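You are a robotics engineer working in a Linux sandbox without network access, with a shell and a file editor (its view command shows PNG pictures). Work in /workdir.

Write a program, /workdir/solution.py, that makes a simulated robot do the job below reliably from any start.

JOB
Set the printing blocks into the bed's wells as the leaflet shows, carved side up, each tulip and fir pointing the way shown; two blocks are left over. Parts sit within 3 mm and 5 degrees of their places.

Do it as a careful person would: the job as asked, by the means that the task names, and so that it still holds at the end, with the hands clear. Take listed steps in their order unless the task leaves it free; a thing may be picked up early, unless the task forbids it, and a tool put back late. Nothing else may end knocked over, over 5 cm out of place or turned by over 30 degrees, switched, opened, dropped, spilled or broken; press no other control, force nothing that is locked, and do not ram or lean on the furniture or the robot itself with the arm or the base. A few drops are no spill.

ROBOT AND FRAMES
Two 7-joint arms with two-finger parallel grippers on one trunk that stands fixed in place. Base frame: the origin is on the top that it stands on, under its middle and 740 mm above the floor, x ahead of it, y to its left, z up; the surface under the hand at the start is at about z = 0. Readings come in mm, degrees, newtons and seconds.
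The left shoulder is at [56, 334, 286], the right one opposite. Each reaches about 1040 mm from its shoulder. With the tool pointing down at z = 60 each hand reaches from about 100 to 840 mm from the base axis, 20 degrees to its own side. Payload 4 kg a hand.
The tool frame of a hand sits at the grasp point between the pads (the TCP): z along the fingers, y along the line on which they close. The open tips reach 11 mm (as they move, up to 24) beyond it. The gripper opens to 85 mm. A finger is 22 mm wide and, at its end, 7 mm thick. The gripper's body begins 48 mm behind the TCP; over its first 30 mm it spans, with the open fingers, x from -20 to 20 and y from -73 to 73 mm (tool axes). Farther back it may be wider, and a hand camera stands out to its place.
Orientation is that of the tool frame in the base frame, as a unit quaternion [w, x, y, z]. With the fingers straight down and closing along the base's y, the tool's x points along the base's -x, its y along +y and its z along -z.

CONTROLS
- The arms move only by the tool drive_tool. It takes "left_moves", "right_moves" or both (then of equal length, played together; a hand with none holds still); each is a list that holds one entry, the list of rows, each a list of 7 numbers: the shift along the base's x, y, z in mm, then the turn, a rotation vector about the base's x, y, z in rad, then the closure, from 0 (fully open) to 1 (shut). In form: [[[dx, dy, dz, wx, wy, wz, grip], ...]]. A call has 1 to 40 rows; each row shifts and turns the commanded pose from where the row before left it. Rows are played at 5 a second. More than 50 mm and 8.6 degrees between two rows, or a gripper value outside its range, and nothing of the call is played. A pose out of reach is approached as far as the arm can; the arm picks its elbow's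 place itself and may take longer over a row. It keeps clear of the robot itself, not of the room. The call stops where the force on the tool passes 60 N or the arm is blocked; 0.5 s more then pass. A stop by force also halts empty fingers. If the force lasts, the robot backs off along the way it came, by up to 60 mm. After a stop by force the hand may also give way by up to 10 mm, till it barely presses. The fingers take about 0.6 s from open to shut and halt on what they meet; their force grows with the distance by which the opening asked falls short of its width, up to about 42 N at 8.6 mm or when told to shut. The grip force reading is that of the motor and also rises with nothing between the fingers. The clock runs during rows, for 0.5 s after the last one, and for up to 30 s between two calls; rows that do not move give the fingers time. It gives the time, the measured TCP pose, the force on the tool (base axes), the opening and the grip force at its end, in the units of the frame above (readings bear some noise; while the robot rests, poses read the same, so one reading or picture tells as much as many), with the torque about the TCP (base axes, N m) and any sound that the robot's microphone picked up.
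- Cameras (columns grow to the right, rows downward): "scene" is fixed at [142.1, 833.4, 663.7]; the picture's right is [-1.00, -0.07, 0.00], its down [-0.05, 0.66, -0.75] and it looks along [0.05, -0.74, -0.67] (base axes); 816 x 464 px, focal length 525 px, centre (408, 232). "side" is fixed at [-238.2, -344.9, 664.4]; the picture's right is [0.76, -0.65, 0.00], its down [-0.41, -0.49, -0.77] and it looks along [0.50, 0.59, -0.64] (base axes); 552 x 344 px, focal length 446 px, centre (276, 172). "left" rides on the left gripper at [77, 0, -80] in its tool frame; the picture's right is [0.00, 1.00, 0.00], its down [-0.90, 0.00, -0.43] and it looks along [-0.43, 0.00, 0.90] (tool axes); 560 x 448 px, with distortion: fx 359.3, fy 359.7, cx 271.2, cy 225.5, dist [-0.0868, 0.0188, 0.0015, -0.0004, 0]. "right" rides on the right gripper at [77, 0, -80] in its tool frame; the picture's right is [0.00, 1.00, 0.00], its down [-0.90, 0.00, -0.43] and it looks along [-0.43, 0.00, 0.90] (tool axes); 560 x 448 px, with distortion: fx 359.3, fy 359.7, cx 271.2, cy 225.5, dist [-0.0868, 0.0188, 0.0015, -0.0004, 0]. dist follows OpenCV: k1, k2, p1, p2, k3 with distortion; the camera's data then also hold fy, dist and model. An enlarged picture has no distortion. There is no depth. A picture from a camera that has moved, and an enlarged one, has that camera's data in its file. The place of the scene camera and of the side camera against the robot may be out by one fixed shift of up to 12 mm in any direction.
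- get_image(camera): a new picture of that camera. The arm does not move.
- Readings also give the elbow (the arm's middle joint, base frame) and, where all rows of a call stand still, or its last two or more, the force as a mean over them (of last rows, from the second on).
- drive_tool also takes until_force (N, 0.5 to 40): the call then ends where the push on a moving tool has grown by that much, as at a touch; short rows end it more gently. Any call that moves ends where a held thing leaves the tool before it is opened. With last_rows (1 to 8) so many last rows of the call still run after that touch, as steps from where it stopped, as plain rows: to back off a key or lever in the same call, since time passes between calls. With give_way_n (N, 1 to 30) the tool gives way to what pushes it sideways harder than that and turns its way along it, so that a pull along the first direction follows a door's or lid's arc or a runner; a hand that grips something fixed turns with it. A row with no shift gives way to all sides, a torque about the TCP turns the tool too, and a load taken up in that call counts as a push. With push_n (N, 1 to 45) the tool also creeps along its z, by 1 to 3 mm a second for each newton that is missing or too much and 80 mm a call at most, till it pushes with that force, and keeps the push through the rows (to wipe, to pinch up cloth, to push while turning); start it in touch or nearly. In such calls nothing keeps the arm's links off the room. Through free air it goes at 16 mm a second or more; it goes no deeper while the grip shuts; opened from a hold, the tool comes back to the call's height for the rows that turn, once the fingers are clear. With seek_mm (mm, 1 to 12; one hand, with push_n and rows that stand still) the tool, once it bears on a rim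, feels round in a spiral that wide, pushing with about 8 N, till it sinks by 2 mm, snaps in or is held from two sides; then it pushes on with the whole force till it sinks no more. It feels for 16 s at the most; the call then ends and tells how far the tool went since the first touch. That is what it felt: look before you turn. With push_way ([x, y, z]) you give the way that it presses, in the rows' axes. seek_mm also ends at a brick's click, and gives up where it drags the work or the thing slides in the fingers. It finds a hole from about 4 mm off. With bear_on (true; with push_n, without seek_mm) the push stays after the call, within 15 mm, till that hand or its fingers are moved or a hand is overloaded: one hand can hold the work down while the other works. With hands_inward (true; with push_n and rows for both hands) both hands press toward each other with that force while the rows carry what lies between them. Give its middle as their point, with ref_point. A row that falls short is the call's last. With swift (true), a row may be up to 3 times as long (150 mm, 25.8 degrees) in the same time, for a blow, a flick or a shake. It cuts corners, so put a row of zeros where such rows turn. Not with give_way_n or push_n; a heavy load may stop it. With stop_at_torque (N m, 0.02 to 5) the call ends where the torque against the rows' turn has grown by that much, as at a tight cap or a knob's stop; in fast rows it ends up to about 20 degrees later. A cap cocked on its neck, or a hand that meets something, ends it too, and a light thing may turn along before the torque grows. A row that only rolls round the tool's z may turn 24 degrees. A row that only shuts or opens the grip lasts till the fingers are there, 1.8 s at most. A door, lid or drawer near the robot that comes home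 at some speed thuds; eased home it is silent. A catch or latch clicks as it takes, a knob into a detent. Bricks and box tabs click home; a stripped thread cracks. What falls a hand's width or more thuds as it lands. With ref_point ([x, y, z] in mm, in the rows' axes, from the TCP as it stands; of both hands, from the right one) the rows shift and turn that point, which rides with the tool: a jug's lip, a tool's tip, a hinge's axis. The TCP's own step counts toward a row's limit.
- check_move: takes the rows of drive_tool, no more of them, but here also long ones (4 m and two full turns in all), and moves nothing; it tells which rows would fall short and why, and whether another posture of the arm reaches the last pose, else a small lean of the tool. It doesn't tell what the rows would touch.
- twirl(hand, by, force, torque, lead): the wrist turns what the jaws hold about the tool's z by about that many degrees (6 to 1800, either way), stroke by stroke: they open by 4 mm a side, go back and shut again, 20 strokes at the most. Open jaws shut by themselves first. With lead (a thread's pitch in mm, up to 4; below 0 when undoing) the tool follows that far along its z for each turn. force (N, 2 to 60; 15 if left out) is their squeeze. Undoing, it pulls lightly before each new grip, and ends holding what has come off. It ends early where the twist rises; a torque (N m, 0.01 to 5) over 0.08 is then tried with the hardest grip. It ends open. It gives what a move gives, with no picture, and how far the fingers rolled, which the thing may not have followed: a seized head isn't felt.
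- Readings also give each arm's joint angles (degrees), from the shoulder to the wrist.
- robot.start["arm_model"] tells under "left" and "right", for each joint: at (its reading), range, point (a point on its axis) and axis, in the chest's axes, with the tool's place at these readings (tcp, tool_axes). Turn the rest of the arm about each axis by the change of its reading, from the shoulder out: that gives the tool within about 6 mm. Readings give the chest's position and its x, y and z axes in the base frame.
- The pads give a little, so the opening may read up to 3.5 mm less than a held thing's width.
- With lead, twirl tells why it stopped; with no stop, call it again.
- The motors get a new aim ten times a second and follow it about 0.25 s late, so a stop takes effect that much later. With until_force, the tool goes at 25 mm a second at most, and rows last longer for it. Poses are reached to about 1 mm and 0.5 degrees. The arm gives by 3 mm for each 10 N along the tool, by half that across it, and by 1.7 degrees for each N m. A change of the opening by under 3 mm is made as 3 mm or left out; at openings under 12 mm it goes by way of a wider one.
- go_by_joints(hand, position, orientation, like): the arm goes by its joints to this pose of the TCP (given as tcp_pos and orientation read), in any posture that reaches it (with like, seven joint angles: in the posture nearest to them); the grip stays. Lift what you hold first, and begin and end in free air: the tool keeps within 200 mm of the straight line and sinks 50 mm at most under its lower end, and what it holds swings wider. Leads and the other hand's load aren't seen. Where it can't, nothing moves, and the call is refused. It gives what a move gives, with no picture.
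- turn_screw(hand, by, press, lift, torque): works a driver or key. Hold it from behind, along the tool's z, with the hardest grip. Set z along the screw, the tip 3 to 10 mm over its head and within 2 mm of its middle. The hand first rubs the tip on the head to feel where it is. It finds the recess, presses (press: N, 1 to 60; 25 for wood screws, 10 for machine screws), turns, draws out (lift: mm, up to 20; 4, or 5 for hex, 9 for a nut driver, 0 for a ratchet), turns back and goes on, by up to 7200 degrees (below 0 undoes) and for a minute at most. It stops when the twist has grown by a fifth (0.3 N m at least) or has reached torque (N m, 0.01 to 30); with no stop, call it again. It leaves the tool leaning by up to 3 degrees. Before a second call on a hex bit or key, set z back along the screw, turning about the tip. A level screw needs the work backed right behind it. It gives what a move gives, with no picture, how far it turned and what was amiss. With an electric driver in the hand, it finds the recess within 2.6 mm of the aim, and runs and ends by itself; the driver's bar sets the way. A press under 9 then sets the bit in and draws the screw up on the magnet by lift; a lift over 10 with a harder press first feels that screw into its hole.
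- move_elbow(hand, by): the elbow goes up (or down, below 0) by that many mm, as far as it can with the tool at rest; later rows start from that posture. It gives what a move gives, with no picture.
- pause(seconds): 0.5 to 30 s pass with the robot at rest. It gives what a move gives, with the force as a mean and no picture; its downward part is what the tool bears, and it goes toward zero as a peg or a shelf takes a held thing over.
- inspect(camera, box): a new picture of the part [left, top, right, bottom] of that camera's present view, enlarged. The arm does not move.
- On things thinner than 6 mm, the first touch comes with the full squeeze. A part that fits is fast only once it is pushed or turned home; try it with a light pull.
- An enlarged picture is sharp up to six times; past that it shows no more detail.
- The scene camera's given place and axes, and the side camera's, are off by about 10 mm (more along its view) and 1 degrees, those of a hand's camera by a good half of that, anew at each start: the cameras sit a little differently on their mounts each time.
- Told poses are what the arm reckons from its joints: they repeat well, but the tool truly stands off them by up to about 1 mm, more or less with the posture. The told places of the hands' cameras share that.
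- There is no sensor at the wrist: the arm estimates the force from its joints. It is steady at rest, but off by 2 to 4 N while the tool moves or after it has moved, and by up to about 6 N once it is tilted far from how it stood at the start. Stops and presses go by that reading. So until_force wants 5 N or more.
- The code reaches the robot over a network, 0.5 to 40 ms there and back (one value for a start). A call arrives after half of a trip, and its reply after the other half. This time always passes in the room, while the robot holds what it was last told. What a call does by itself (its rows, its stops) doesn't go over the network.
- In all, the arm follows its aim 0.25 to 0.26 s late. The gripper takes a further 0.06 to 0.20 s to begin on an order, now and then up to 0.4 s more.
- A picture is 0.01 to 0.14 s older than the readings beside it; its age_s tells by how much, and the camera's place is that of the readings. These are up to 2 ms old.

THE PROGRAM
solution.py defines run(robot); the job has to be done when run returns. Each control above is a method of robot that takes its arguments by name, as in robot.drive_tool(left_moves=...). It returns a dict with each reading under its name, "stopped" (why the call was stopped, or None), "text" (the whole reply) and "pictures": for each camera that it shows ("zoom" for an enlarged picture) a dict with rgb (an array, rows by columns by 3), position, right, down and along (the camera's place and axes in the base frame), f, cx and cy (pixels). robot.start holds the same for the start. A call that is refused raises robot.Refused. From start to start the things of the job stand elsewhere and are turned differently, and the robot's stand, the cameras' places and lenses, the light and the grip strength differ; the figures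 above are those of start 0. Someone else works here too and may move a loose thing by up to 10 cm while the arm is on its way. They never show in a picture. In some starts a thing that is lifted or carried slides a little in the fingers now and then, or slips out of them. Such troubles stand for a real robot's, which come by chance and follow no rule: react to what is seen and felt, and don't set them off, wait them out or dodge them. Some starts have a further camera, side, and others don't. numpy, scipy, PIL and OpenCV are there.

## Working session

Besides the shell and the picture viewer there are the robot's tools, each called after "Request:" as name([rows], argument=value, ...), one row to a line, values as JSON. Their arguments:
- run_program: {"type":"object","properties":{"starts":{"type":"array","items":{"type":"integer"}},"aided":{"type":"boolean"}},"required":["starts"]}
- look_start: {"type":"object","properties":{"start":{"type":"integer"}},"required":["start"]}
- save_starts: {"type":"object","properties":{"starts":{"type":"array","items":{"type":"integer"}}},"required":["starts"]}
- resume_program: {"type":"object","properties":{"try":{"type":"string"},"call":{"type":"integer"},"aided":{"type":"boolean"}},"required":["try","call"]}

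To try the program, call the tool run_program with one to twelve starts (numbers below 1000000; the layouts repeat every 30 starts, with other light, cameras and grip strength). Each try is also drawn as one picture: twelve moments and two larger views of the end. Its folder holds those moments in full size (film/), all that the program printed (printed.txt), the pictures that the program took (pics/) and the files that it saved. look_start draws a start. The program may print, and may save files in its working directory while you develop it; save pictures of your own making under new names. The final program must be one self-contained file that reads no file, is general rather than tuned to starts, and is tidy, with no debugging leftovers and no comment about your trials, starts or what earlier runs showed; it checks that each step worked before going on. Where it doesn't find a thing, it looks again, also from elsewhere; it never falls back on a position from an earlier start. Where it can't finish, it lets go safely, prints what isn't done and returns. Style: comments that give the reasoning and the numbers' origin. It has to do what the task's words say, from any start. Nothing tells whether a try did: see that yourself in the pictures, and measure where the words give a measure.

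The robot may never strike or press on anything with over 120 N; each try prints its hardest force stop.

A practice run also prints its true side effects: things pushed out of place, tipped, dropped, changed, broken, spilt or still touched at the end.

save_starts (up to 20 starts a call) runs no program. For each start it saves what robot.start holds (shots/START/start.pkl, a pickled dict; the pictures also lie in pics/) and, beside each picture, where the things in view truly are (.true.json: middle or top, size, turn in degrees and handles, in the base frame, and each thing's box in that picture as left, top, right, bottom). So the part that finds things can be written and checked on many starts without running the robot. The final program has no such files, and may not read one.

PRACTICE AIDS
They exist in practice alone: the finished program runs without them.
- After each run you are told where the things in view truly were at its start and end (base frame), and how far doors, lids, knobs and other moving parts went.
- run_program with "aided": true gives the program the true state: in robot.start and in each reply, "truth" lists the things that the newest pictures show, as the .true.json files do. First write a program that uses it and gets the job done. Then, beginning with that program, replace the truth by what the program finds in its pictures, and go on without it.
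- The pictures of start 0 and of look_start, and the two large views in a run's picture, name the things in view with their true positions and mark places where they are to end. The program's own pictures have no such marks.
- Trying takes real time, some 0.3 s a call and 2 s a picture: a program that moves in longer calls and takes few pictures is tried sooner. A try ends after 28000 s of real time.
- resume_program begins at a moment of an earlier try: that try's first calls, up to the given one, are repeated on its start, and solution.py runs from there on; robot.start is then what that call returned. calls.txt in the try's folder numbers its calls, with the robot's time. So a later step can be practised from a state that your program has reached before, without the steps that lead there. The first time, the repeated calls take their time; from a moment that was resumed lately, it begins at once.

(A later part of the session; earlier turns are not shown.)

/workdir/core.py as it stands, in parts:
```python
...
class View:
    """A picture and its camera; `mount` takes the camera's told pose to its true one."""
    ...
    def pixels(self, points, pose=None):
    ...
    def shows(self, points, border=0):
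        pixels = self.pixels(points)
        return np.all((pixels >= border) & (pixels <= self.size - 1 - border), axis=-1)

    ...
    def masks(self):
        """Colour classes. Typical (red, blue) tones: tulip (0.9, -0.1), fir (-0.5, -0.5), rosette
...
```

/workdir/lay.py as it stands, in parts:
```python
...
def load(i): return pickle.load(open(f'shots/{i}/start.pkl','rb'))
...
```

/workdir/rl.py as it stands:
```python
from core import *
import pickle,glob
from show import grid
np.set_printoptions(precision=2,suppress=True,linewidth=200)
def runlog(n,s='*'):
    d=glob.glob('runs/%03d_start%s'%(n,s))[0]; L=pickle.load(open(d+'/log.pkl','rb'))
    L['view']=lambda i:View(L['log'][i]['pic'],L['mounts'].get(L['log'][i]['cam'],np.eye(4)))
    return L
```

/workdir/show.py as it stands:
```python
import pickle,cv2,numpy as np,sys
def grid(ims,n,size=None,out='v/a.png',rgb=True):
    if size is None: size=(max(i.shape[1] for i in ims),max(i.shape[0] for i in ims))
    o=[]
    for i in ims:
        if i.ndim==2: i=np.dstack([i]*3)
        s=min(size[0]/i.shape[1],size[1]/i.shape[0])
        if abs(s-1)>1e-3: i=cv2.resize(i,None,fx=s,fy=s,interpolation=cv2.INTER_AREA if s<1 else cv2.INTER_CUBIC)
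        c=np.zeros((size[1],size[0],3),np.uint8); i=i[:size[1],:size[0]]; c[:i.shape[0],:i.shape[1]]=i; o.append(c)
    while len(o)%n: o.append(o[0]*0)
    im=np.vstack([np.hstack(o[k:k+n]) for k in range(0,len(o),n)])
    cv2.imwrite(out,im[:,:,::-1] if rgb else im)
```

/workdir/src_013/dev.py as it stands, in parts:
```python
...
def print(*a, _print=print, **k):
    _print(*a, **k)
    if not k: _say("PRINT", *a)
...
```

View /workdir/v/t18.png

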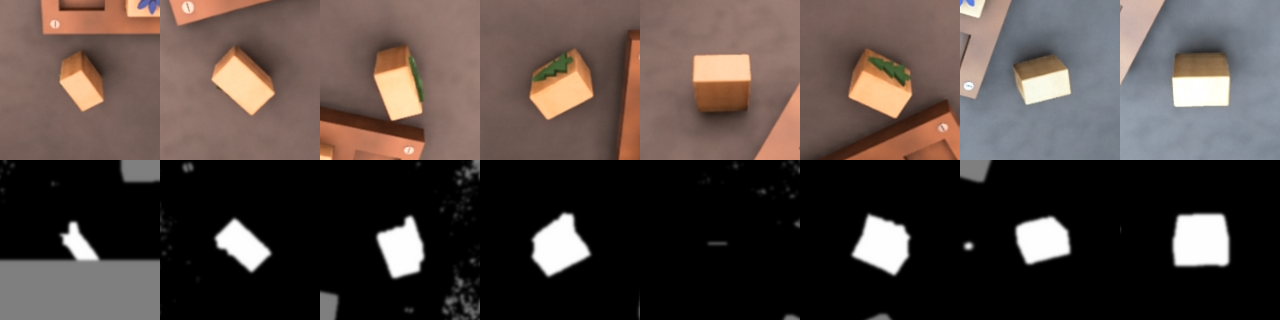

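```bash
cd /workdir && sed -n 1,300p src/b_vision.py
```

```text
# ---- Pictures ----

CLEAR_OF_FINGERS = 0.65  # the fingers, as grey as the table, fill the lowest third of a hand picture


class View:
    """A picture and its camera; `mount` takes the camera's told pose to its true one."""

    def __init__(self, picture, mount=np.eye(4)):
        self.rgb = np.ascontiguousarray(picture["rgb"])
        axes = np.array([picture["right"], picture["down"], picture["along"]]).T
        self.told = frame(Rotation.from_matrix(axes).as_matrix(), picture["position"])
        self.pose = self.told @ mount
        self.focal = np.array([picture["f"], picture.get("fy", picture["f"])], float)
        self.centre = np.array([picture["cx"], picture["cy"]], float)
        self.dist = np.array(picture.get("dist", np.zeros(5)), float)
        self.size = np.array(self.rgb.shape[1::-1])

    @property
    def eye(self):
        return self.pose[:3, 3]

    def pixels(self, points, pose=None):
        pose = self.pose if pose is None else pose
        local = (np.asarray(points, float) - pose[:3, 3]) @ pose[:3, :3]
        depth = np.maximum(local[..., 2], 1e-3)
        x, y = local[..., 0] / depth, local[..., 1] / depth
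        k1, k2, p1, p2, k3 = self.dist
        r2 = np.minimum(x * x + y * y, 1.5)  # the lens model folds over far outside the picture
        radial = 1 + r2 * (k1 + r2 * (k2 + r2 * k3))
        x, y = np.clip(x, -5, 5), np.clip(y, -5, 5)
        bent = np.stack([x * radial + 2 * p1 * x * y + p2 * (r2 + 2 * x * x),
                         y * radial + 2 * p2 * x * y + p1 * (r2 + 2 * y * y)], axis=-1)
        return bent * self.focal + self.centre

    def on_plane(self, pixel, z):
        """The point at height z that a pixel shows, or None where it looks over the horizon."""
        plain = ((np.asarray(pixel, float) - self.centre) / self.focal).reshape(1, 1, 2)
        ray = self.pose[:3, :3] @ [*cv2.undistortPoints(plain, np.eye(3), self.dist).ravel(), 1]
        return self.eye + ray * (z - self.eye[2]) / ray[2] if ray[2] < -0.1 else None

    def shows(self, points, border=0):
        pixels = self.pixels(points)
        return np.all((pixels >= border) & (pixels <= self.size - 1 - border), axis=-1)

    def sample(self, image, points):
        """An image of this view at a grid of points in space; zero outside the picture."""
        return pick_up(image, self.pixels(points), cv2.INTER_LINEAR)

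    def blot(self, solids):
        """A mask of the pixels that convex solids hide; each is given by its corners, or more points."""
        mask = np.zeros(self.rgb.shape[:2], np.uint8)
        for points in (solid[self.shows(solid, -400)] for solid in solids):
            if len(points):
                cv2.fillConvexPoly(mask, cv2.convexHull(self.pixels(points).astype(np.int32)), 1)
        return cv2.dilate(mask, np.ones((7, 7), np.uint8))

    @cached_property
    def tones(self):
        """log(R/G) and log(B/G) less the colour cast, and the brightness over the table's."""
        logs = np.log(cv2.GaussianBlur(self.rgb.astype(np.float32), (0, 0), 0.6) + 8)
        red, blue = logs[..., 0] - logs[..., 1], logs[..., 2] - logs[..., 1]
        bright = np.exp(logs.max(axis=2))
        grey = (np.hypot(red, blue) < 0.16) & (bright > 50) & (bright < 240)
        if grey.mean() > 0.05:
            red, blue = red - np.median(red[grey]), blue - np.median(blue[grey])
        # The table is the darker part of what is grey; paper, wall and arms are far paler.
        table = grey & (bright < 165)
        return red, blue, bright / (np.median(bright[table]) if table.mean() > 0.03 else 100.0)

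    @cached_property
    def masks(self):
        """Colour classes. Typical (red, blue) tones: tulip (0.9, -0.1), fir (-0.5, -0.5), rosette
        (-0.25, 0.55), lozenge (0.15, -0.9), block wood (0.15, -0.3), bed (0.35, -0.3)."""
        red, blue, bright = self.tones
        grey = np.hypot(red, blue) < 0.14
        # A block's top may be too bright, or have too much sheen, to show its colour.
        glare = (self.rgb[..., :2].min(axis=2) > 235) | (bright > 1.6) & (blue < -0.03) & (abs(red - 0.03) < 0.06)
        clipped = np.clip((self.rgb[..., 0] - 246.0) / 6, 0, 1)
        classes = {
            "tulip": (red > 0.48) & (red + blue > 0.25),
            "fir": (red < -0.15) & (blue < -0.2),
            "rosette": (blue > 0.2) & (blue - red > 0.36),
            # Sheen pales the yellow to a quarter but leaves its hue; wood has that hue only when clipped.
            "lozenge": (blue < -0.16 - 0.17 * clipped) & (red > -0.08) & (red < -0.3 * blue) & (bright > 1.0),
            "wood": (red > -0.02) & (red < 0.4) & (blue < -0.1) & (red + blue < 0.03) & (bright > 1.2) | glare,
            # Any face of a block, lit or shaded, is yellower than the bed's pinkish brown.
            "timber": (red + blue < -0.04) & (blue < -0.1) & (red > -0.05) & (bright > 0.4) | glare,
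            "brown": (red > 0.17) & (red < 0.7) & (blue < -0.06) & (red + blue > -0.12),
            "table": grey & (bright > 0.45) & (bright < 1.45),
            "white": (np.hypot(red, blue) < 0.2) & (bright > 1.5),
        }
        return {name: mask.astype(np.float32) for name, mask in classes.items()}

    @cached_property
    def shades(self):
        """The colour channels, smoothed for finding edges."""
        return cv2.split(cv2.GaussianBlur(self.rgb.astype(np.float32), (0, 0), 0.8))


def pick_up(image, pixels, interpolation):
    return cv2.remap(image, np.clip(pixels, -9, 9999).astype(np.float32), None, interpolation)


def standard(samples):
    """Sample vectors scaled so that their products are correlations."""
    return unit(samples - np.mean(samples, axis=-1, keepdims=True))


# ---- Fitting known outlines to edges ----

def find_edges(view, shade, points, normals, up, reach, hidden=None):
    """Look for a dark-to-bright step along each outline point's normal, within `reach` pixels.

    Returns a function that measures in pixels how far the (moved) points lie from the steps found.
    """
    pixels = view.pixels(points)
    along = view.pixels(points + np.cross(up, normals)) - pixels
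    across = unit(along[:, ::-1] * [-1, 1])
    across *= np.sign(np.sum((view.pixels(points + normals) - pixels) * across, axis=1))[:, None]
    offsets = np.arange(-reach - 0.5, reach + 0.6, 0.25)
    lines = pixels[:, None] + offsets[:, None] * across[:, None]
    profile = sum(pick_up(shade, lines + side * along[:, None], cv2.INTER_CUBIC)
                  for side in (-0.5, 0, 0.5)) / 3
    slope = profile[:, 4:] - profile[:, :-4]
    rows = np.arange(len(points))
    best = slope.argmax(axis=1)
    inner = np.clip(best, 1, slope.shape[1] - 2)
    before, peak, after = (slope[rows, inner + k] for k in (-1, 0, 1))
    offset = offsets[inner + 2] + 0.125 * (before - after) / np.minimum(before - 2 * peak + after, -1e-6)
    found = (best == inner) & (peak > 0.03 * profile.mean(axis=1)) & view.shows(points, reach + 4)
    if hidden is not None:
        found &= pick_up(hidden, pixels[None], cv2.INTER_NEAREST)[0] == 0
    steps, across = (pixels + offset[:, None] * across)[found], across[found]
    return lambda moved, pose=None: np.sum((view.pixels(moved[found], pose) - steps) * across, axis=1)


def settle(misses, start, spread, reach):
    """Robust least squares on edge misses, with each unknown held to zero within its spread."""
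    spread = np.asarray(spread, float)

    def residuals(values):
        miss = misses(values) / (0.15 * reach)
        # Cauchy loss on the misses only; 0.4 because neighbouring points share their errors.
        return np.concatenate([0.4 * np.sign(miss) * np.sqrt(np.log1p(miss * miss)), values / spread])

    return least_squares(residuals, start, x_scale=spread, method="lm", max_nfev=12 * (len(spread) + 1)).x


@lru_cache(None)
def motif_parts(kind):
    half = np.array(HALF_OUTLINE[kind], float)
    outline = np.vstack([half, half[::-1] * [1, -1]])
    return [outline @ turn("z", 360 * k / REPEATS[kind])[:2, :2] for k in range(REPEATS[kind])]


@lru_cache(None)
def motif_raster(kind):
    """The motif at 0.1 mm a pixel; rows run along x and columns along y, from -30 mm."""
    raster = np.zeros((601, 601), np.uint8)
    for part in motif_parts(kind):
        cv2.fillPoly(raster, [np.round(part[:, ::-1] * 10 + 300).astype(np.int32)], 1)
    if kind == "rosette":
        cv2.circle(raster, (300, 300), 26, 1, -1)
    return raster


def on_motif(kind, points):
    index = np.clip(np.round(points[..., :2] * 10 + 300).astype(int), 0, 600)
    return motif_raster(kind)[index[..., 0], index[..., 1]] > 0


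@lru_cache(None)
def motif_edges(kind):
    """Points about 1.5 mm apart along the motif's outline, and their outward normals."""
    points, normals = [], []
    for part in motif_parts(kind):
        for start, end in zip(part, np.roll(part, -1, axis=0)):
            count = int(norm(end - start) / 1.5)
            for share in (np.arange(count) + 1) / (count + 1):
                points.append([*(start + share * (end - start)), 0])
                normals.append([*unit((end - start)[::-1] * [1, -1]), 0])
    return np.array(points), np.array(normals)


def motif_silhouette(kind, eye):
    """The outline points of the raised motif that an eye (block frame) sees against the wood."""
    points, normals = motif_edges(kind)
    slant = (eye - points)[:, :2] / max(eye[2] - MOTIF_TOP, 1.0)
    # A flank that faces the eye shows, so there the silhouette runs along the flank's foot.
    height = np.where(np.sum(slant * normals[:, :2], axis=1) > 0, BODY_TOP, MOTIF_TOP)
    beside = points[:, :2] + normals[:, :2]
    free = np.ones(len(points), bool)
    for z in np.linspace(MOTIF_TOP, BODY_TOP, 4):
        ray = beside + slant * (z - height)[:, None]
        free &= ~on_motif(kind, ray)
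    free &= abs(ray).max(axis=1) < BLOCK_HALF - 1
    return np.column_stack([points[:, :2], height])[free], normals[free]


def fit_block(view, kind, guess, spread, reaches=(4, 2.5, 1.5)):
    """Refine a block's pose; `spread` tells how far it may be off (shift and turn, own axes).

    Returns the share of the motif's outline that lies on edges of the picture, and the pose.
    """
    def misses(v):
        return miss(carry(guess @ nudge(v[:6]), points + v[6] * normals))

    values = np.zeros(7)  # the last is a swelling of the outline, which takes up blur and glare
    for reach in reaches:
        pose = guess @ nudge(values[:6])
        points, normals = motif_silhouette(kind, carry(inverse(pose), view.eye))
        if len(points) < 12:
            return 0.0, pose
        miss = find_edges(view, view.shades[MOTIF_CHANNEL[kind]], carry(pose, points + values[6] * normals),
                          normals @ pose[:3, :3].T, pose[:3, 2], reach)
        values = settle(misses, values, [*spread, 0.25], reach)
    return np.sum(abs(misses(values)) < 0.7) / len(points), guess @ nudge(values[:6])


# Each well's rim as points with normals that lead out of the well, which is the darker side.
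RIM_NORMALS = np.repeat([(1.0, 0, 0), (0, 1, 0), (-1, 0, 0), (0, -1, 0)], 7, axis=0)
RIM_POINTS = (WELL_HALF * RIM_NORMALS + [0, 0, BED_TOP]
              + np.tile(np.linspace(-15, 15, 7), 4)[:, None] * np.cross([0, 0, 1], RIM_NORMALS))


def fit_bed(views, bed, spread, reaches, solids=()):
    """Fit the wells' rims in views of one camera, leaving out what the solids hide.

    `spread` is for the bed's x, y and yaw, and for a shift and turn of the camera on its mount.
    Returns the bed's pose, that change of the mount, and how many rim points lie on edges.
    """
    points = np.vstack([RIM_POINTS + [x, y, 0] for x, y in WELLS])
    normals = np.tile(RIM_NORMALS, (len(WELLS), 1))
    shades, hidden = [view.shades[0] for view in views], [view.blot(solids) for view in views]
    origins = [view.pose for view in views]

    def unpack(v):
        return bed @ level(v[0], v[1], 0, v[2]), nudge(v[3:]) if len(v) > 3 else np.eye(4)

    def misses(v):
        pose, mount = unpack(v)
        return np.concatenate([miss(carry(pose, points), origin @ mount) for miss, origin in zip(edges, origins)])

    values = np.zeros(len(spread))
    for reach in reaches:
        pose, mount = unpack(values)
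        for view, origin in zip(views, origins):
            view.pose = origin @ mount
        edges = [find_edges(view, shade, carry(pose, points), normals @ pose[:3, :3].T, pose[:3, 2], reach, mask)
                 for view, shade, mask in zip(views, shades, hidden)]
        values = settle(misses, values, spread, reach)
    return *unpack(values), int(np.sum(abs(misses(values)) < 0.7))


# ---- Finding things without a first guess ----

PATCH = lattice(np.arange(-26.0, 27), np.arange(-26.0, 27))
PATCH_RIM = (norm(PATCH) > 18) & (norm(PATCH) < 26)
PATCH_YAWS = np.arange(0.0, 360, 5)


@lru_cache(None)
def block_templates(kind):
    """For each yaw: the motif and the top face in a patch centred on the motif, and that centre."""
    centre = np.array([*(np.argwhere(motif_raster(kind)).mean(axis=0) / 10 - 30), 0])
    local = [PATCH @ turn("z", yaw) + centre for yaw in PATCH_YAWS]
    motifs = [cv2.GaussianBlur(on_motif(kind, p).astype(np.float32), (0, 0), 1.0).ravel() for p in local]
    tops = [(abs(p).max(axis=-1) < BLOCK_HALF)[PATCH_RIM].astype(np.float32) for p in local]
    return standard(np.array(motifs)), standard(np.array(tops)), centre


def motif_blobs(view):
    """(kind, pixel, area in pixels) of each patch of a motif's colour."""
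    for kind in HALF_OUTLINE:
        mask = view.masks[kind].astype(np.uint8)
        _, labels, stats, _ = cv2.connectedComponentsWithStats(
            cv2.morphologyEx(mask, cv2.MORPH_CLOSE, np.ones((7, 7), np.uint8)))
        for label, (left, top, width, height, area) in enumerate(stats):
            if label and area >= 12:
                window = np.s_[top:top + height, left:left + width]
                own = np.argwhere((labels[window] == label) & (mask[window] > 0))
                if len(own) >= 10:
                    yield kind, own.mean(axis=0)[::-1] + [left, top], len(own)


def match_block(view, kind, plane):
    """The block that best explains a motif centred in a plane, and its score (up to 1)."""
    motifs, tops, centre = block_templates(kind)
    patch = cv2.GaussianBlur(view.sample(view.masks[kind], carry(plane, PATCH)), (0, 0), 0.8)
    motif_score = motifs @ standard(patch.ravel())
    # The square top face tells the yaw where the motif can't: a rosette repeats every 45 degrees.
    face = view.sample(view.masks["wood"] * view.shades[1], carry(plane, PATCH - [0, 0, 1.5]))
    face_score = tops @ standard(face[PATCH_RIM])
    best = np.argmax(motif_score + 0.5 * face_score)
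    pose = plane @ level(0, 0, -MOTIF_MIDDLE, PATCH_YAWS[best]) @ frame(position=-centre)
    return pose, motif_score[best] if face_score[best] > 0.25 else 0.0


def best_placement(layers, kernels, origin, cell, yaws, allowed=True):
```

```bash
cd /workdir && cat > t19.py <<'E'
from rl import *
import sys
def stats(v):
    logs = np.log(cv2.GaussianBlur(v.rgb.astype(np.float32), (0, 0), 0.6) + 8)
    red, blue = logs[..., 0] - logs[..., 1], logs[..., 2] - logs[..., 1]
    bright = np.exp(logs.max(axis=2))
    grey = (np.hypot(red, blue) < 0.16) & (bright > 50) & (bright < 240)
    return grey.mean(), np.median(red[grey]), np.median(blue[grey]), red, blue
L=runlog(14,29)
for i in (0,1,2,3,4,5,6,7,58,59,60,61,62,63,139,140):
    v=L['view'](i); g,r,b,red,blue=stats(v)
    P=np.array([[190,-150,0],[200,-180,0],[280,-150,0.]])
    px=v.pixels(P).astype(int); ok=v.shows(P,3)
    print(i,L['log'][i]['cam'],'grey %.2f cast %.3f %.3f'%(g,r,b),'table',[(round(float(red[y-2:y+3,x-2:x+3].mean()),2),round(float(blue[y-2:y+3,x-2:x+3].mean()),2)) for (x,y),o in zip(px,ok) if o], v.rgb.reshape(-1,3).mean(0))
ims=[L['view'](i).rgb for i in (0,58,62,139)]
grid(ims,4,(420,336),'v/t19.png')
E
python t19.py
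```

```text
0 left grey 0.00 cast 0.154 0.027 table [] [126.02  89.68  73.45]
1 left grey 0.00 cast 0.152 0.040 table [] [148.1  107.22  89.27]
2 left grey 0.00 cast 0.149 0.039 table [(0.2, -0.08), (0.02, -0.42)] [144.62 105.35  87.75]
3 left grey 0.00 cast 0.116 -0.101 table [(0.29, -0.14), (0.3, -0.16), (0.2, -0.08)] [143.76 102.8   84.06]
4 right grey 0.62 cast -0.055 0.071 table [] [119.05 112.07 109.34]
5 right grey 0.55 cast -0.057 0.072 table [] [127.35 118.77 114.72]
6 right grey 0.64 cast -0.054 0.071 table [(-0.05, 0.07), (0.14, -0.21), (-0.06, 0.07)] [129.16 122.32 120.12]
7 right grey 0.54 cast -0.052 0.069 table [(-0.02, 0.05), (0.0, 0.02), (-0.06, 0.07)] [136.67 127.42 122.99]
58 left grey 0.00 cast 0.148 0.038 table [(0.19, -0.07), (0.19, -0.07), (0.2, -0.08)] [138.37 105.19  89.36]
59 left grey 0.00 cast nan nan table [(0.19, -0.07), (0.19, -0.07), (0.19, -0.07)] [131.92 103.41  92.44]
60 left grey 0.00 cast 0.154 -0.000 table [(0.19, -0.07), (0.19, -0.07), (0.19, -0.07)] [139.48 107.94  93.65]
61 left grey 0.00 cast nan nan table [(0.19, -0.07), (0.19, -0.06), (0.2, -0.08)] [128.57  96.54  81.53]
62 left grey 0.00 cast 0.153 0.025 table [(0.2, -0.08), (0.19, -0.07), (0.19, -0.08)] [139.28 107.83  94.29]
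63 left grey 0.00 cast 0.154 0.042 table [(0.19, -0.07), (0.19, -0.07), (0.19, -0.08)] [129.96 100.16  87.11]
139 right grey 0.74 cast -0.059 0.074 table [(-0.06, 0.07), (-0.06, 0.08), (-0.07, 0.07)] [134.28 133.29 134.66]
140 right grey 0.83 cast -0.058 0.073 table [(-0.06, 0.07), (-0.06, 0.08), (-0.06, 0.07)] [140.82 141.19 144.79]
numpy/_core/fromnumeric.py:3860: RuntimeWarning: Mean of empty slice.
  return _methods._mean(a, axis=axis, dtype=dtype,
numpy/_core/_methods.py:144: RuntimeWarning: invalid value encountered in divide
  ret = ret.dtype.type(ret / rcount)
```

View /workdir/v/t19.png

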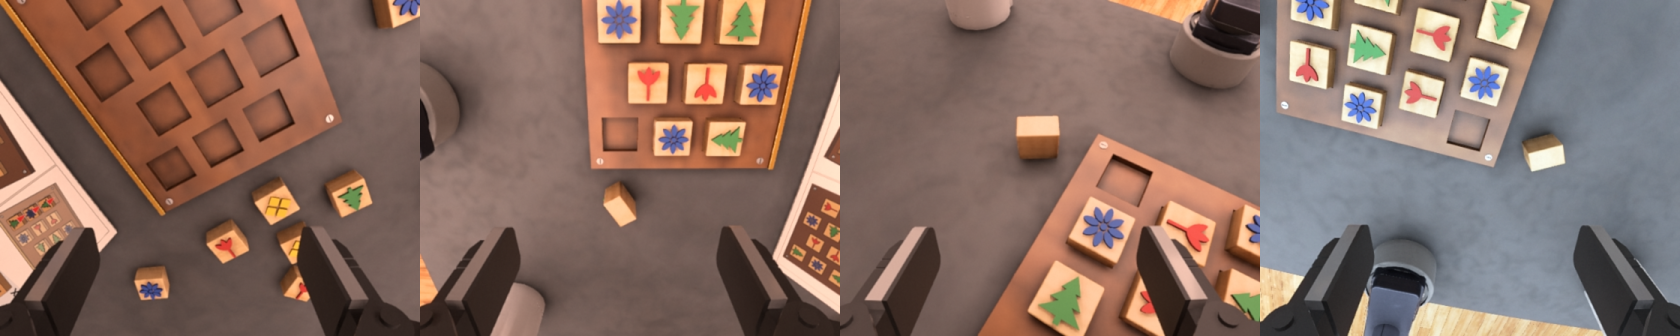

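```bash
cd /workdir && ls shots | tr '\n' ' '; echo; ls runs | tr '\n' ' '; cat fa.sh; cat > t20.py <<'E'
from rl import *
import sys,os
def chroma(rgb):
    logs = np.log(cv2.GaussianBlur(rgb.astype(np.float32), (0, 0), 0.6) + 8)
    return logs[..., 0] - logs[..., 1], logs[..., 2] - logs[..., 1], np.exp(logs.max(axis=2))
def modes(rgb):
    red,blue,bright=chroma(rgb)
    m=(bright>50)&(bright<240)
    e=np.arange(-0.6,0.601,0.01)
    h=np.histogram2d(red[m],blue[m],[e,e])[0].astype(np.float32)
    h=cv2.GaussianBlur(h,(0,0),2.5)/red.size*2*np.pi*2.5**2
    pk=(h==cv2.dilate(h,np.ones((7,7))))&(h>0.02)
    return sorted([(round(float(h[i,j]),2),round(float(e[i]+.005),2),round(float(e[j]+.005),2)) for i,j in np.argwhere(pk)],reverse=True)[:3]
if __name__=='__main__':
  for s in sorted(map(int,os.listdir('shots'))):
    P=pickle.load(open('shots/%d/start.pkl'%s,'rb'))['pictures']
    print(s,' | '.join('%s %s'%(n[:2],modes(p['rgb'])[0]) for n,p in P.items()))
E
python t20.py
```

```text
0 1 10 11 12 13 14 15 16 17 18 19 2 20 21 22 23 24 25 26 27 28 29 3 30 31 32 33 4 5 6 60 61 7 8 9 
003_start0 004_start0 005_start0 006_start0 007_start0 008_start0 009_start1 009_start10 009_start20 009_start7 010_start1 010_start10 010_start12 010_start16 010_start2 010_start27 010_start28 010_start7 011_start19 011_start3 011_start5 011_start8 012_start19 012_start3 012_start5 012_start8 013_start11 013_start13 013_start14 013_start15 013_start17 013_start18 013_start21 013_start22 013_start23 013_start4 013_start6 013_start9 014_start25 014_start29 014_start3 #!/bin/bash
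./build.sh && cp solution.py core.py
timeout 570 python fake.py $(seq 0 2 29) > f1.txt 2>&1 & timeout 570 python fake.py $(seq 1 2 29) > f2.txt 2>&1; wait; cat f1.txt f2.txt | sort -n | cut -c1-260
0 sc (0.31, -0.0, -0.03) | ri (0.4, -0.01, -0.03) | le (0.5, -0.02, -0.03) | si (0.3, -0.05, -0.01)
1 sc (0.29, -0.02, 0.02) | ri (0.38, 0.01, -0.0) | le (0.55, -0.01, 0.02) | si (0.33, -0.0, -0.0)
2 sc (0.32, 0.02, -0.08) | ri (0.49, 0.03, -0.04) | le (0.32, 0.04, -0.08) | si (0.26, 0.06, -0.08)
3 sc (0.27, 0.01, -0.06) | ri (0.37, -0.02, -0.02) | le (0.6, -0.01, -0.02) | si (0.3, -0.03, -0.0)
4 sc (0.36, -0.02, 0.01) | ri (0.46, -0.03, 0.03) | le (0.4, -0.03, 0.01) | si (0.31, -0.01, 0.01)
5 sc (0.34, 0.06, -0.04) | ri (0.46, 0.06, -0.03) | le (0.36, 0.08, -0.07) | si (0.35, 0.04, -0.03)
6 sc (0.29, -0.03, 0.02) | ri (0.45, -0.01, -0.0) | le (0.46, -0.04, 0.02) | si (0.19, -0.04, 0.01)
7 sc (0.38, -0.0, -0.0) | ri (0.58, -0.01, -0.0) | le (0.3, 0.01, -0.01) | si (0.33, 0.03, -0.03)
8 sc (0.32, 0.01, -0.03) | ri (0.51, 0.01, -0.06) | le (0.46, -0.03, -0.03) | si (0.36, -0.01, -0.03)
9 sc (0.35, -0.02, 0.02) | ri (0.46, -0.02, 0.04) | le (0.46, -0.09, 0.05) | si (0.28, 0.06, -0.0)
10 sc (0.35, 0.05, -0.01) | ri (0.66, 0.02, 0.01) | le (0.24, -0.01, 0.01) | si (0.45, 0.04, -0.0)
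11 sc (0.37, 0.01, 0.05) | ri (0.33, 0.02, 0.01) | le (0.57, -0.04, 0.05) | si (0.26, 0.02, -0.0)
12 sc (0.31, -0.0, -0.01) | ri (0.35, -0.05, 0.01) | le (0.6, -0.01, -0.02) | si (0.34, -0.01, -0.02)
13 sc (0.3, -0.0, 0.02) | ri (0.41, 0.03, 0.01) | le (0.34, -0.03, 0.02) | si (0.34, -0.02, 0.05)
14 sc (0.27, -0.0, -0.03) | ri (0.29, -0.01, 0.01) | le (0.53, -0.02, 0.04) | si (0.32, -0.0, -0.01)
15 sc (0.31, 0.02, -0.07) | ri (0.46, 0.01, -0.04) | le (0.35, 0.06, -0.05) | si (0.37, 0.04, -0.07)
16 sc (0.3, -0.02, 0.04) | ri (0.54, -0.03, 0.05) | le (0.22, -0.01, 0.02) | si (0.29, -0.01, 0.02)
17 sc (0.27, -0.0, -0.02) | ri (0.35, -0.02, -0.03) | le (0.43, -0.01, -0.02) | si (0.27, -0.0, -0.03)
18 sc (0.41, 0.01, -0.01) | ri (0.53, 0.02, -0.0) | le (0.49, 0.02, -0.03) | si (0.29, 0.03, -0.0)
19 sc (0.37, -0.07, 0.01) | ri (0.6, -0.04, 0.01) | le (0.3, 0.05, -0.06) | si (0.33, 0.01, -0.02)
20 sc (0.36, -0.01, 0.02) | ri (0.57, -0.02, 0.04) | le (0.3, 0.02, -0.02) | si (0.34, -0.02, 0.03)
21 sc (0.32, -0.0, -0.01) | ri (0.28, 0.01, -0.01) | le (0.62, -0.01, -0.02) | si (0.31, -0.01, 0.03)
22 sc (0.34, 0.01, 0.01) | ri (0.34, -0.03, 0.04) | le (0.37, -0.03, 0.03) | si (0.32, -0.04, 0.04)
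23 sc (0.3, -0.0, -0.0) | ri (0.5, -0.03, 0.05) | le (0.27, -0.02, 0.01) | si (0.31, -0.01, 0.03)
24 sc (0.32, -0.04, 0.01) | ri (0.57, -0.03, 0.04) | le (0.44, -0.02, -0.01) | si (0.29, -0.02, 0.01)
25 sc (0.38, -0.0, -0.02) | ri (0.56, -0.01, -0.02) | le (0.35, -0.02, -0.02) | si (0.36, 0.02, -0.02)
26 sc (0.38, -0.01, -0.04) | ri (0.52, 0.02, -0.06) | le (0.35, -0.01, -0.05) | si (0.4, 0.01, -0.03)
27 sc (0.34, -0.01, 0.03) | ri (0.56, -0.04, 0.01) | le (0.36, -0.02, -0.01) | si (0.3, 0.01, -0.01)
28 sc (0.29, 0.02, 0.01) | ri (0.58, 0.03, -0.01) | le (0.53, 0.01, -0.02) | si (0.27, -0.01, -0.0)
29 sc (0.29, -0.01, 0.04) | ri (0.47, -0.05, 0.08) | le (0.35, 0.21, -0.08) | si (0.34, 0.01, 0.05)
30 sc (0.36, -0.01, 0.02) | ri (0.29, -0.05, 0.03) | le (0.46, -0.04, 0.02) | si (0.35, -0.0, -0.0)
31 sc (0.39, 0.01, -0.0) | ri (0.39, 0.01, -0.04) | le (0.61, 0.01, -0.02) | si (0.37, -0.0, -0.0)
32 sc (0.3, 0.03, -0.01) | ri (0.51, 0.03, -0.01) | le (0.38, 0.1, -0.07) | si (0.29, -0.01, -0.03)
33 sc (0.25, 0.01, -0.06) | ri (0.28, -0.02, -0.04) | le (0.53, -0.0, -0.05) | si (0.33, -0.02, -0.01)
60 sc (0.32, 0.04, -0.0) | ri (0.27, 0.03, -0.0) | le (0.58, 0.04, -0.01) | si (0.36, -0.01, 0.03)
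61 sc (0.31, -0.02, -0.02) | ri (0.4, 0.01, -0.04) | le (0.54, 0.01, -0.01) | si (0.2, 0.05, -0.05)
```

Request:
save_starts(starts=[1000,1001,1002,1003,1004,1005,1006,1007,1008,1009,1010,1011,1012,1013,1014,1015,1016,1017,1018,1019])

```text
shots/1000: start.pkl, pics/000_scene.true.json, pics/000_right.true.json, pics/000_left.true.json, pics/000_side.true.json
shots/1001: start.pkl, pics/000_scene.true.json, pics/000_right.true.json, pics/000_left.true.json, pics/000_side.true.json
shots/1002: start.pkl, pics/000_scene.true.json, pics/000_right.true.json, pics/000_left.true.json, pics/000_side.true.json
shots/1003: start.pkl, pics/000_scene.true.json, pics/000_right.true.json, pics/000_left.true.json, pics/000_side.true.json
shots/1004: start.pkl, pics/000_scene.true.json, pics/000_right.true.json, pics/000_left.true.json, pics/000_side.true.json
shots/1005: start.pkl, pics/000_scene.true.json, pics/000_right.true.json, pics/000_left.true.json, pics/000_side.true.json
shots/1006: start.pkl, pics/000_scene.true.json, pics/000_right.true.json, pics/000_left.true.json, pics/000_side.true.json
shots/1007: start.pkl, pics/000_scene.true.json, pics/000_right.true.json, pics/000_left.true.json, pics/000_side.true.json
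shots/1008: start.pkl, pics/000_scene.true.json, pics/000_right.true.json, pics/000_left.true.json, pics/000_side.true.json
shots/1009: start.pkl, pics/000_scene.true.json, pics/000_right.true.json, pics/000_left.true.json, pics/000_side.true.json
shots/1010: start.pkl, pics/000_scene.true.json, pics/000_right.true.json, pics/000_left.true.json, pics/000_side.true.json
shots/1011: start.pkl, pics/000_scene.true.json, pics/000_right.true.json, pics/000_left.true.json, pics/000_side.true.json
shots/1012: start.pkl, pics/000_scene.true.json, pics/000_right.true.json, pics/000_left.true.json, pics/000_side.true.json
shots/1013: start.pkl, pics/000_scene.true.json, pics/000_right.true.json, pics/000_left.true.json, pics/000_side.true.json
shots/1014: start.pkl, pics/000_scene.true.json, pics/000_right.true.json, pics/000_left.true.json, pics/000_side.true.json
shots/1015: start.pkl, pics/000_scene.true.json, pics/000_right.true.json, pics/000_left.true.json, pics/000_side.true.json
shots/1016: start.pkl, pics/000_scene.true.json, pics/000_right.true.json, pics/000_left.true.json, pics/000_side.true.json
shots/1017: start.pkl, pics/000_scene.true.json, pics/000_right.true.json, pics/000_left.true.json, pics/000_side.true.json
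shots/1018: start.pkl, pics/000_scene.true.json, pics/000_right.true.json, pics/000_left.true.json, pics/000_side.true.json
shots/1019: start.pkl, pics/000_scene.true.json, pics/000_right.true.json, pics/000_left.true.json, pics/000_side.true.json
```

Request:
save_starts(starts=[1020,1021,1022,1023,1024,1025,1026,1027,1028,1029,1030,1031,1032,1033,1034,1035,1036,1037,1038,1039])

```text
shots/1020: start.pkl, pics/000_scene.true.json, pics/000_right.true.json, pics/000_left.true.json, pics/000_side.true.json
shots/1021: start.pkl, pics/000_scene.true.json, pics/000_right.true.json, pics/000_left.true.json, pics/000_side.true.json
shots/1022: start.pkl, pics/000_scene.true.json, pics/000_right.true.json, pics/000_left.true.json, pics/000_side.true.json
shots/1023: start.pkl, pics/000_scene.true.json, pics/000_right.true.json, pics/000_left.true.json, pics/000_side.true.json
shots/1024: start.pkl, pics/000_scene.true.json, pics/000_right.true.json, pics/000_left.true.json, pics/000_side.true.json
shots/1025: start.pkl, pics/000_scene.true.json, pics/000_right.true.json, pics/000_left.true.json, pics/000_side.true.json
shots/1026: start.pkl, pics/000_scene.true.json, pics/000_right.true.json, pics/000_left.true.json, pics/000_side.true.json
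shots/1027: start.pkl, pics/000_scene.true.json, pics/000_right.true.json, pics/000_left.true.json, pics/000_side.true.json
shots/1028: start.pkl, pics/000_scene.true.json, pics/000_right.true.json, pics/000_left.true.json, pics/000_side.true.json
shots/1029: start.pkl, pics/000_scene.true.json, pics/000_right.true.json, pics/000_left.true.json, pics/000_side.true.json
shots/1030: start.pkl, pics/000_scene.true.json, pics/000_right.true.json, pics/000_left.true.json, pics/000_side.true.json
shots/1031: start.pkl, pics/000_scene.true.json, pics/000_right.true.json, pics/000_left.true.json, pics/000_side.true.json
shots/1032: start.pkl, pics/000_scene.true.json, pics/000_right.true.json, pics/000_left.true.json, pics/000_side.true.json
shots/1033: start.pkl, pics/000_scene.true.json, pics/000_right.true.json, pics/000_left.true.json, pics/000_side.true.json
shots/1034: start.pkl, pics/000_scene.true.json, pics/000_right.true.json, pics/000_left.true.json, pics/000_side.true.json
shots/1035: start.pkl, pics/000_scene.true.json, pics/000_right.true.json, pics/000_left.true.json, pics/000_side.true.json
shots/1036: start.pkl, pics/000_scene.true.json, pics/000_right.true.json, pics/000_left.true.json, pics/000_side.true.json
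shots/1037: start.pkl, pics/000_scene.true.json, pics/000_right.true.json, pics/000_left.true.json, pics/000_side.true.json
shots/1038: start.pkl, pics/000_scene.true.json, pics/000_right.true.json, pics/000_left.true.json, pics/000_side.true.json
shots/1039: start.pkl, pics/000_scene.true.json, pics/000_right.true.json, pics/000_left.true.json, pics/000_side.true.json
```

Request:
save_starts(starts=[1040,1041,1042,1043,1044,1045,1046,1047,1048,1049,1050,1051,1052,1053,1054,1055,1056,1057,1058,1059])

```text
shots/1040: start.pkl, pics/000_scene.true.json, pics/000_right.true.json, pics/000_left.true.json, pics/000_side.true.json
shots/1041: start.pkl, pics/000_scene.true.json, pics/000_right.true.json, pics/000_left.true.json, pics/000_side.true.json
shots/1042: start.pkl, pics/000_scene.true.json, pics/000_right.true.json, pics/000_left.true.json, pics/000_side.true.json
shots/1043: start.pkl, pics/000_scene.true.json, pics/000_right.true.json, pics/000_left.true.json, pics/000_side.true.json
shots/1044: start.pkl, pics/000_scene.true.json, pics/000_right.true.json, pics/000_left.true.json, pics/000_side.true.json
shots/1045: start.pkl, pics/000_scene.true.json, pics/000_right.true.json, pics/000_left.true.json, pics/000_side.true.json
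shots/1046: start.pkl, pics/000_scene.true.json, pics/000_right.true.json, pics/000_left.true.json, pics/000_side.true.json
shots/1047: start.pkl, pics/000_scene.true.json, pics/000_right.true.json, pics/000_left.true.json, pics/000_side.true.json
shots/1048: start.pkl, pics/000_scene.true.json, pics/000_right.true.json, pics/000_left.true.json, pics/000_side.true.json
shots/1049: start.pkl, pics/000_scene.true.json, pics/000_right.true.json, pics/000_left.true.json, pics/000_side.true.json
shots/1050: start.pkl, pics/000_scene.true.json, pics/000_right.true.json, pics/000_left.true.json, pics/000_side.true.json
shots/1051: start.pkl, pics/000_scene.true.json, pics/000_right.true.json, pics/000_left.true.json, pics/000_side.true.json
shots/1052: start.pkl, pics/000_scene.true.json, pics/000_right.true.json, pics/000_left.true.json, pics/000_side.true.json
shots/1053: start.pkl, pics/000_scene.true.json, pics/000_right.true.json, pics/000_left.true.json, pics/000_side.true.json
shots/1054: start.pkl, pics/000_scene.true.json, pics/000_right.true.json, pics/000_left.true.json, pics/000_side.true.json
shots/1055: start.pkl, pics/000_scene.true.json, pics/000_right.true.json, pics/000_left.true.json, pics/000_side.true.json
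shots/1056: start.pkl, pics/000_scene.true.json, pics/000_right.true.json, pics/000_left.true.json, pics/000_side.true.json
shots/1057: start.pkl, pics/000_scene.true.json, pics/000_right.true.json, pics/000_left.true.json, pics/000_side.true.json
shots/1058: start.pkl, pics/000_scene.true.json, pics/000_right.true.json, pics/000_left.true.json, pics/000_side.true.json
shots/1059: start.pkl, pics/000_scene.true.json, pics/000_right.true.json, pics/000_left.true.json, pics/000_side.true.json
```

Request:
save_starts(starts=[1060,1061,1062,1063,1064,1065,1066,1067,1068,1069,1070,1071,1072,1073,1074,1075,1076,1077,1078,1079])

```text
shots/1060: start.pkl, pics/000_scene.true.json, pics/000_right.true.json, pics/000_left.true.json, pics/000_side.true.json
shots/1061: start.pkl, pics/000_scene.true.json, pics/000_right.true.json, pics/000_left.true.json, pics/000_side.true.json
shots/1062: start.pkl, pics/000_scene.true.json, pics/000_right.true.json, pics/000_left.true.json, pics/000_side.true.json
shots/1063: start.pkl, pics/000_scene.true.json, pics/000_right.true.json, pics/000_left.true.json, pics/000_side.true.json
shots/1064: start.pkl, pics/000_scene.true.json, pics/000_right.true.json, pics/000_left.true.json, pics/000_side.true.json
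shots/1065: start.pkl, pics/000_scene.true.json, pics/000_right.true.json, pics/000_left.true.json, pics/000_side.true.json
shots/1066: start.pkl, pics/000_scene.true.json, pics/000_right.true.json, pics/000_left.true.json, pics/000_side.true.json
shots/1067: start.pkl, pics/000_scene.true.json, pics/000_right.true.json, pics/000_left.true.json, pics/000_side.true.json
shots/1068: start.pkl, pics/000_scene.true.json, pics/000_right.true.json, pics/000_left.true.json, pics/000_side.true.json
shots/1069: start.pkl, pics/000_scene.true.json, pics/000_right.true.json, pics/000_left.true.json, pics/000_side.true.json
shots/1070: start.pkl, pics/000_scene.true.json, pics/000_right.true.json, pics/000_left.true.json, pics/000_side.true.json
shots/1071: start.pkl, pics/000_scene.true.json, pics/000_right.true.json, pics/000_left.true.json, pics/000_side.true.json
shots/1072: start.pkl, pics/000_scene.true.json, pics/000_right.true.json, pics/000_left.true.json, pics/000_side.true.json
shots/1073: start.pkl, pics/000_scene.true.json, pics/000_right.true.json, pics/000_left.true.json, pics/000_side.true.json
shots/1074: start.pkl, pics/000_scene.true.json, pics/000_right.true.json, pics/000_left.true.json, pics/000_side.true.json
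shots/1075: start.pkl, pics/000_scene.true.json, pics/000_right.true.json, pics/000_left.true.json, pics/000_side.true.json
shots/1076: start.pkl, pics/000_scene.true.json, pics/000_right.true.json, pics/000_left.true.json, pics/000_side.true.json
shots/1077: start.pkl, pics/000_scene.true.json, pics/000_right.true.json, pics/000_left.true.json, pics/000_side.true.json
shots/1078: start.pkl, pics/000_scene.true.json, pics/000_right.true.json, pics/000_left.true.json, pics/000_side.true.json
shots/1079: start.pkl, pics/000_scene.true.json, pics/000_right.true.json, pics/000_left.true.json, pics/000_side.true.json
```

Request:
save_starts(starts=[1080,1081,1082,1083,1084,1085,1086,1087,1088,1089,1090,1091,1092,1093,1094,1095,1096,1097,1098,1099])

```text
shots/1080: start.pkl, pics/000_scene.true.json, pics/000_right.true.json, pics/000_left.true.json, pics/000_side.true.json
shots/1081: start.pkl, pics/000_scene.true.json, pics/000_right.true.json, pics/000_left.true.json, pics/000_side.true.json
shots/1082: start.pkl, pics/000_scene.true.json, pics/000_right.true.json, pics/000_left.true.json, pics/000_side.true.json
shots/1083: start.pkl, pics/000_scene.true.json, pics/000_right.true.json, pics/000_left.true.json, pics/000_side.true.json
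shots/1084: start.pkl, pics/000_scene.true.json, pics/000_right.true.json, pics/000_left.true.json, pics/000_side.true.json
shots/1085: start.pkl, pics/000_scene.true.json, pics/000_right.true.json, pics/000_left.true.json, pics/000_side.true.json
shots/1086: start.pkl, pics/000_scene.true.json, pics/000_right.true.json, pics/000_left.true.json, pics/000_side.true.json
shots/1087: start.pkl, pics/000_scene.true.json, pics/000_right.true.json, pics/000_left.true.json, pics/000_side.true.json
shots/1088: start.pkl, pics/000_scene.true.json, pics/000_right.true.json, pics/000_left.true.json, pics/000_side.true.json
shots/1089: start.pkl, pics/000_scene.true.json, pics/000_right.true.json, pics/000_left.true.json, pics/000_side.true.json
shots/1090: start.pkl, pics/000_scene.true.json, pics/000_right.true.json, pics/000_left.true.json, pics/000_side.true.json
shots/1091: start.pkl, pics/000_scene.true.json, pics/000_right.true.json, pics/000_left.true.json, pics/000_side.true.json
shots/1092: start.pkl, pics/000_scene.true.json, pics/000_right.true.json, pics/000_left.true.json, pics/000_side.true.json
shots/1093: start.pkl, pics/000_scene.true.json, pics/000_right.true.json, pics/000_left.true.json, pics/000_side.true.json
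shots/1094: start.pkl, pics/000_scene.true.json, pics/000_right.true.json, pics/000_left.true.json, pics/000_side.true.json
shots/1095: start.pkl, pics/000_scene.true.json, pics/000_right.true.json, pics/000_left.true.json, pics/000_side.true.json
shots/1096: start.pkl, pics/000_scene.true.json, pics/000_right.true.json, pics/000_left.true.json, pics/000_side.true.json
shots/1097: start.pkl, pics/000_scene.true.json, pics/000_right.true.json, pics/000_left.true.json, pics/000_side.true.json
shots/1098: start.pkl, pics/000_scene.true.json, pics/000_right.true.json, pics/000_left.true.json, pics/000_side.true.json
shots/1099: start.pkl, pics/000_scene.true.json, pics/000_right.true.json, pics/000_left.true.json, pics/000_side.true.json
```

```bash
cd /workdir && ls shots | wc -l && cat > t21.py <<'E'
from t20 import *
rows=[]
for s in sorted(map(int,os.listdir('shots'))):
    P=pickle.load(open('shots/%d/start.pkl'%s,'rb'))['pictures']
    for n,p in P.items():
        m=modes(p['rgb']); red,blue,bright=chroma(p['rgb'])
        near=(np.hypot(red-m[0][1],blue-m[0][2])<0.08)&(bright>30)
        g=cv2.cvtColor(p['rgb'],cv2.COLOR_RGB2GRAY).astype(np.float32)
        noise=np.median(abs(g-cv2.GaussianBlur(g,(0,0),1.0))[near])
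        rows.append((s,n,m[0][1],m[0][2],m[0][0],np.median(bright[near]),noise,(p['rgb'].max(axis=2)>250).mean(),m[1:]))
pickle.dump(rows,open('casts.pkl','wb'))
print(len(rows),'pictures; without side:',len(os.listdir('shots'))-sum(r[1]=='side' for r in rows))
print('largest casts')
for r in sorted(rows,key=lambda r:-np.hypot(r[2],r[3]))[:16]: print(r[:5],'%.0f %.2f %.2f'%r[5:8],r[8])
hand=[r for r in rows if r[1] in('left','right')]
for k,name in((5,'bright'),(6,'noise'),(7,'clip')):
    o=sorted(hand,key=lambda r:r[k]); print(name,[(r[0],r[1][0],round(float(r[k]),2)) for r in o[:5]],'median %.2f'%o[len(o)//2][k],[(r[0],r[1][0],round(float(r[k]),2)) for r in o[-6:]])
E
python t21.py
```

```text
136
544 pictures; without side: 0
largest casts
(29, 'left', 0.21, -0.08, 0.35) 172 0.49 0.01 [(0.05, 0.36, -0.23), (0.03, 0.51, -0.3)]
(1009, 'side', -0.05, 0.2, 0.2) 136 1.18 0.05 [(0.16, -0.02, 0.05), (0.06, 0.29, -0.32)]
(1074, 'side', -0.11, 0.1, 0.29) 111 0.88 0.03 [(0.07, 0.21, -0.29), (0.05, 0.11, -0.16)]
(1065, 'side', -0.12, 0.08, 0.31) 120 1.04 0.00 [(0.06, 0.2, -0.3)]
(1082, 'side', -0.1, 0.09, 0.34) 121 0.78 0.01 [(0.04, 0.21, -0.26), (0.02, 0.17, -0.12)]
(1071, 'left', -0.07, 0.11, 0.56) 156 0.52 0.06 [(0.07, 0.26, -0.18)]
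(1077, 'right', -0.11, 0.06, 0.49) 107 0.57 0.00 [(0.05, 0.43, -0.5)]
(32, 'left', 0.1, -0.07, 0.38) 167 1.46 0.00 [(0.07, 0.23, -0.19)]
(1025, 'scene', 0.09, -0.08, 0.39) 129 0.58 0.06 [(0.03, 0.41, -0.5)]
(1076, 'side', 0.08, -0.09, 0.32) 155 0.93 0.00 [(0.09, 0.4, -0.48)]
(1020, 'right', -0.06, 0.1, 0.25) 98 0.82 0.00 [(0.2, -0.01, 0.02), (0.09, 0.11, -0.08)]
(1069, 'left', -0.06, 0.1, 0.39) 113 1.02 0.03 [(0.07, 0.2, -0.09)]
(1093, 'scene', 0.1, -0.06, 0.43) 90 0.75 0.00 [(0.03, 0.44, -0.46), (0.03, 0.08, 0.08)]
(1000, 'left', 0.09, -0.07, 0.43) 139 0.54 0.00 [(0.05, 0.23, -0.21), (0.03, 0.38, -0.26)]
(1080, 'right', -0.08, 0.08, 0.33) 90 0.81 0.00 [(0.06, 0.23, -0.17), (0.04, 0.07, -0.06)]
(1080, 'scene', -0.09, 0.06, 0.33) 121 0.71 0.00 [(0.06, 0.15, -0.29)]
bright [(1005, 'l', 62.38), (1094, 'r', 67.38), (1093, 'l', 71.52), (17, 'l', 71.54), (1035, 'l', 71.71)] median 110.35 [(29, 'l', 172.0), (1055, 'l', 178.06), (1050, 'r', 178.06), (1048, 'l', 178.64), (1030, 'l', 201.29), (33, 'l', 202.94)]
noise [(1081, 'l', 0.37), (1031, 'l', 0.38), (1057, 'r', 0.38), (1070, 'r', 0.4), (11, 'l', 0.4)] median 0.71 [(1056, 'l', 1.37), (33, 'r', 1.38), (1022, 'l', 1.4), (1083, 'r', 1.44), (32, 'l', 1.46), (1009, 'l', 1.63)]
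clip [(0, 'r', 0.0), (1, 'r', 0.0), (1, 'l', 0.0), (2, 'l', 0.0), (3, 'r', 0.0)] median 0.00 [(1031, 'r', 0.12), (1017, 'r', 0.13), (12, 'r', 0.13), (1024, 'l', 0.14), (1008, 'r', 0.14), (33, 'l', 0.23)]
```

```bash
cd /workdir && cat > t22.py <<'E'
from rl import *
import sys
COL={'table':(90,90,90),'white':(255,255,255),'brown':(130,70,40),'timber':(190,150,90),'wood':(235,200,140),'tulip':(255,0,0),'fir':(0,200,0),'rosette':(0,0,255),'lozenge':(255,255,0)}
def paint(v):
    o=np.zeros_like(v.rgb)
    for k,c in COL.items(): o[v.masks[k]>0]=c
    return o
if __name__=='__main__':
    ims=[];ms=[]
    for a in sys.argv[1:]:
        s,n=a.split(':'); v=View(pickle.load(open('shots/%s/start.pkl'%s,'rb'))['pictures'][n]); ims.append(v.rgb); ms.append(paint(v))
    grid(ims+ms,len(ims),(336,269),'v/t22.png')
E
python t22.py 33:left 1030:left 1005:left 1009:side 1020:right 29:left
```

```text
(no output)
```

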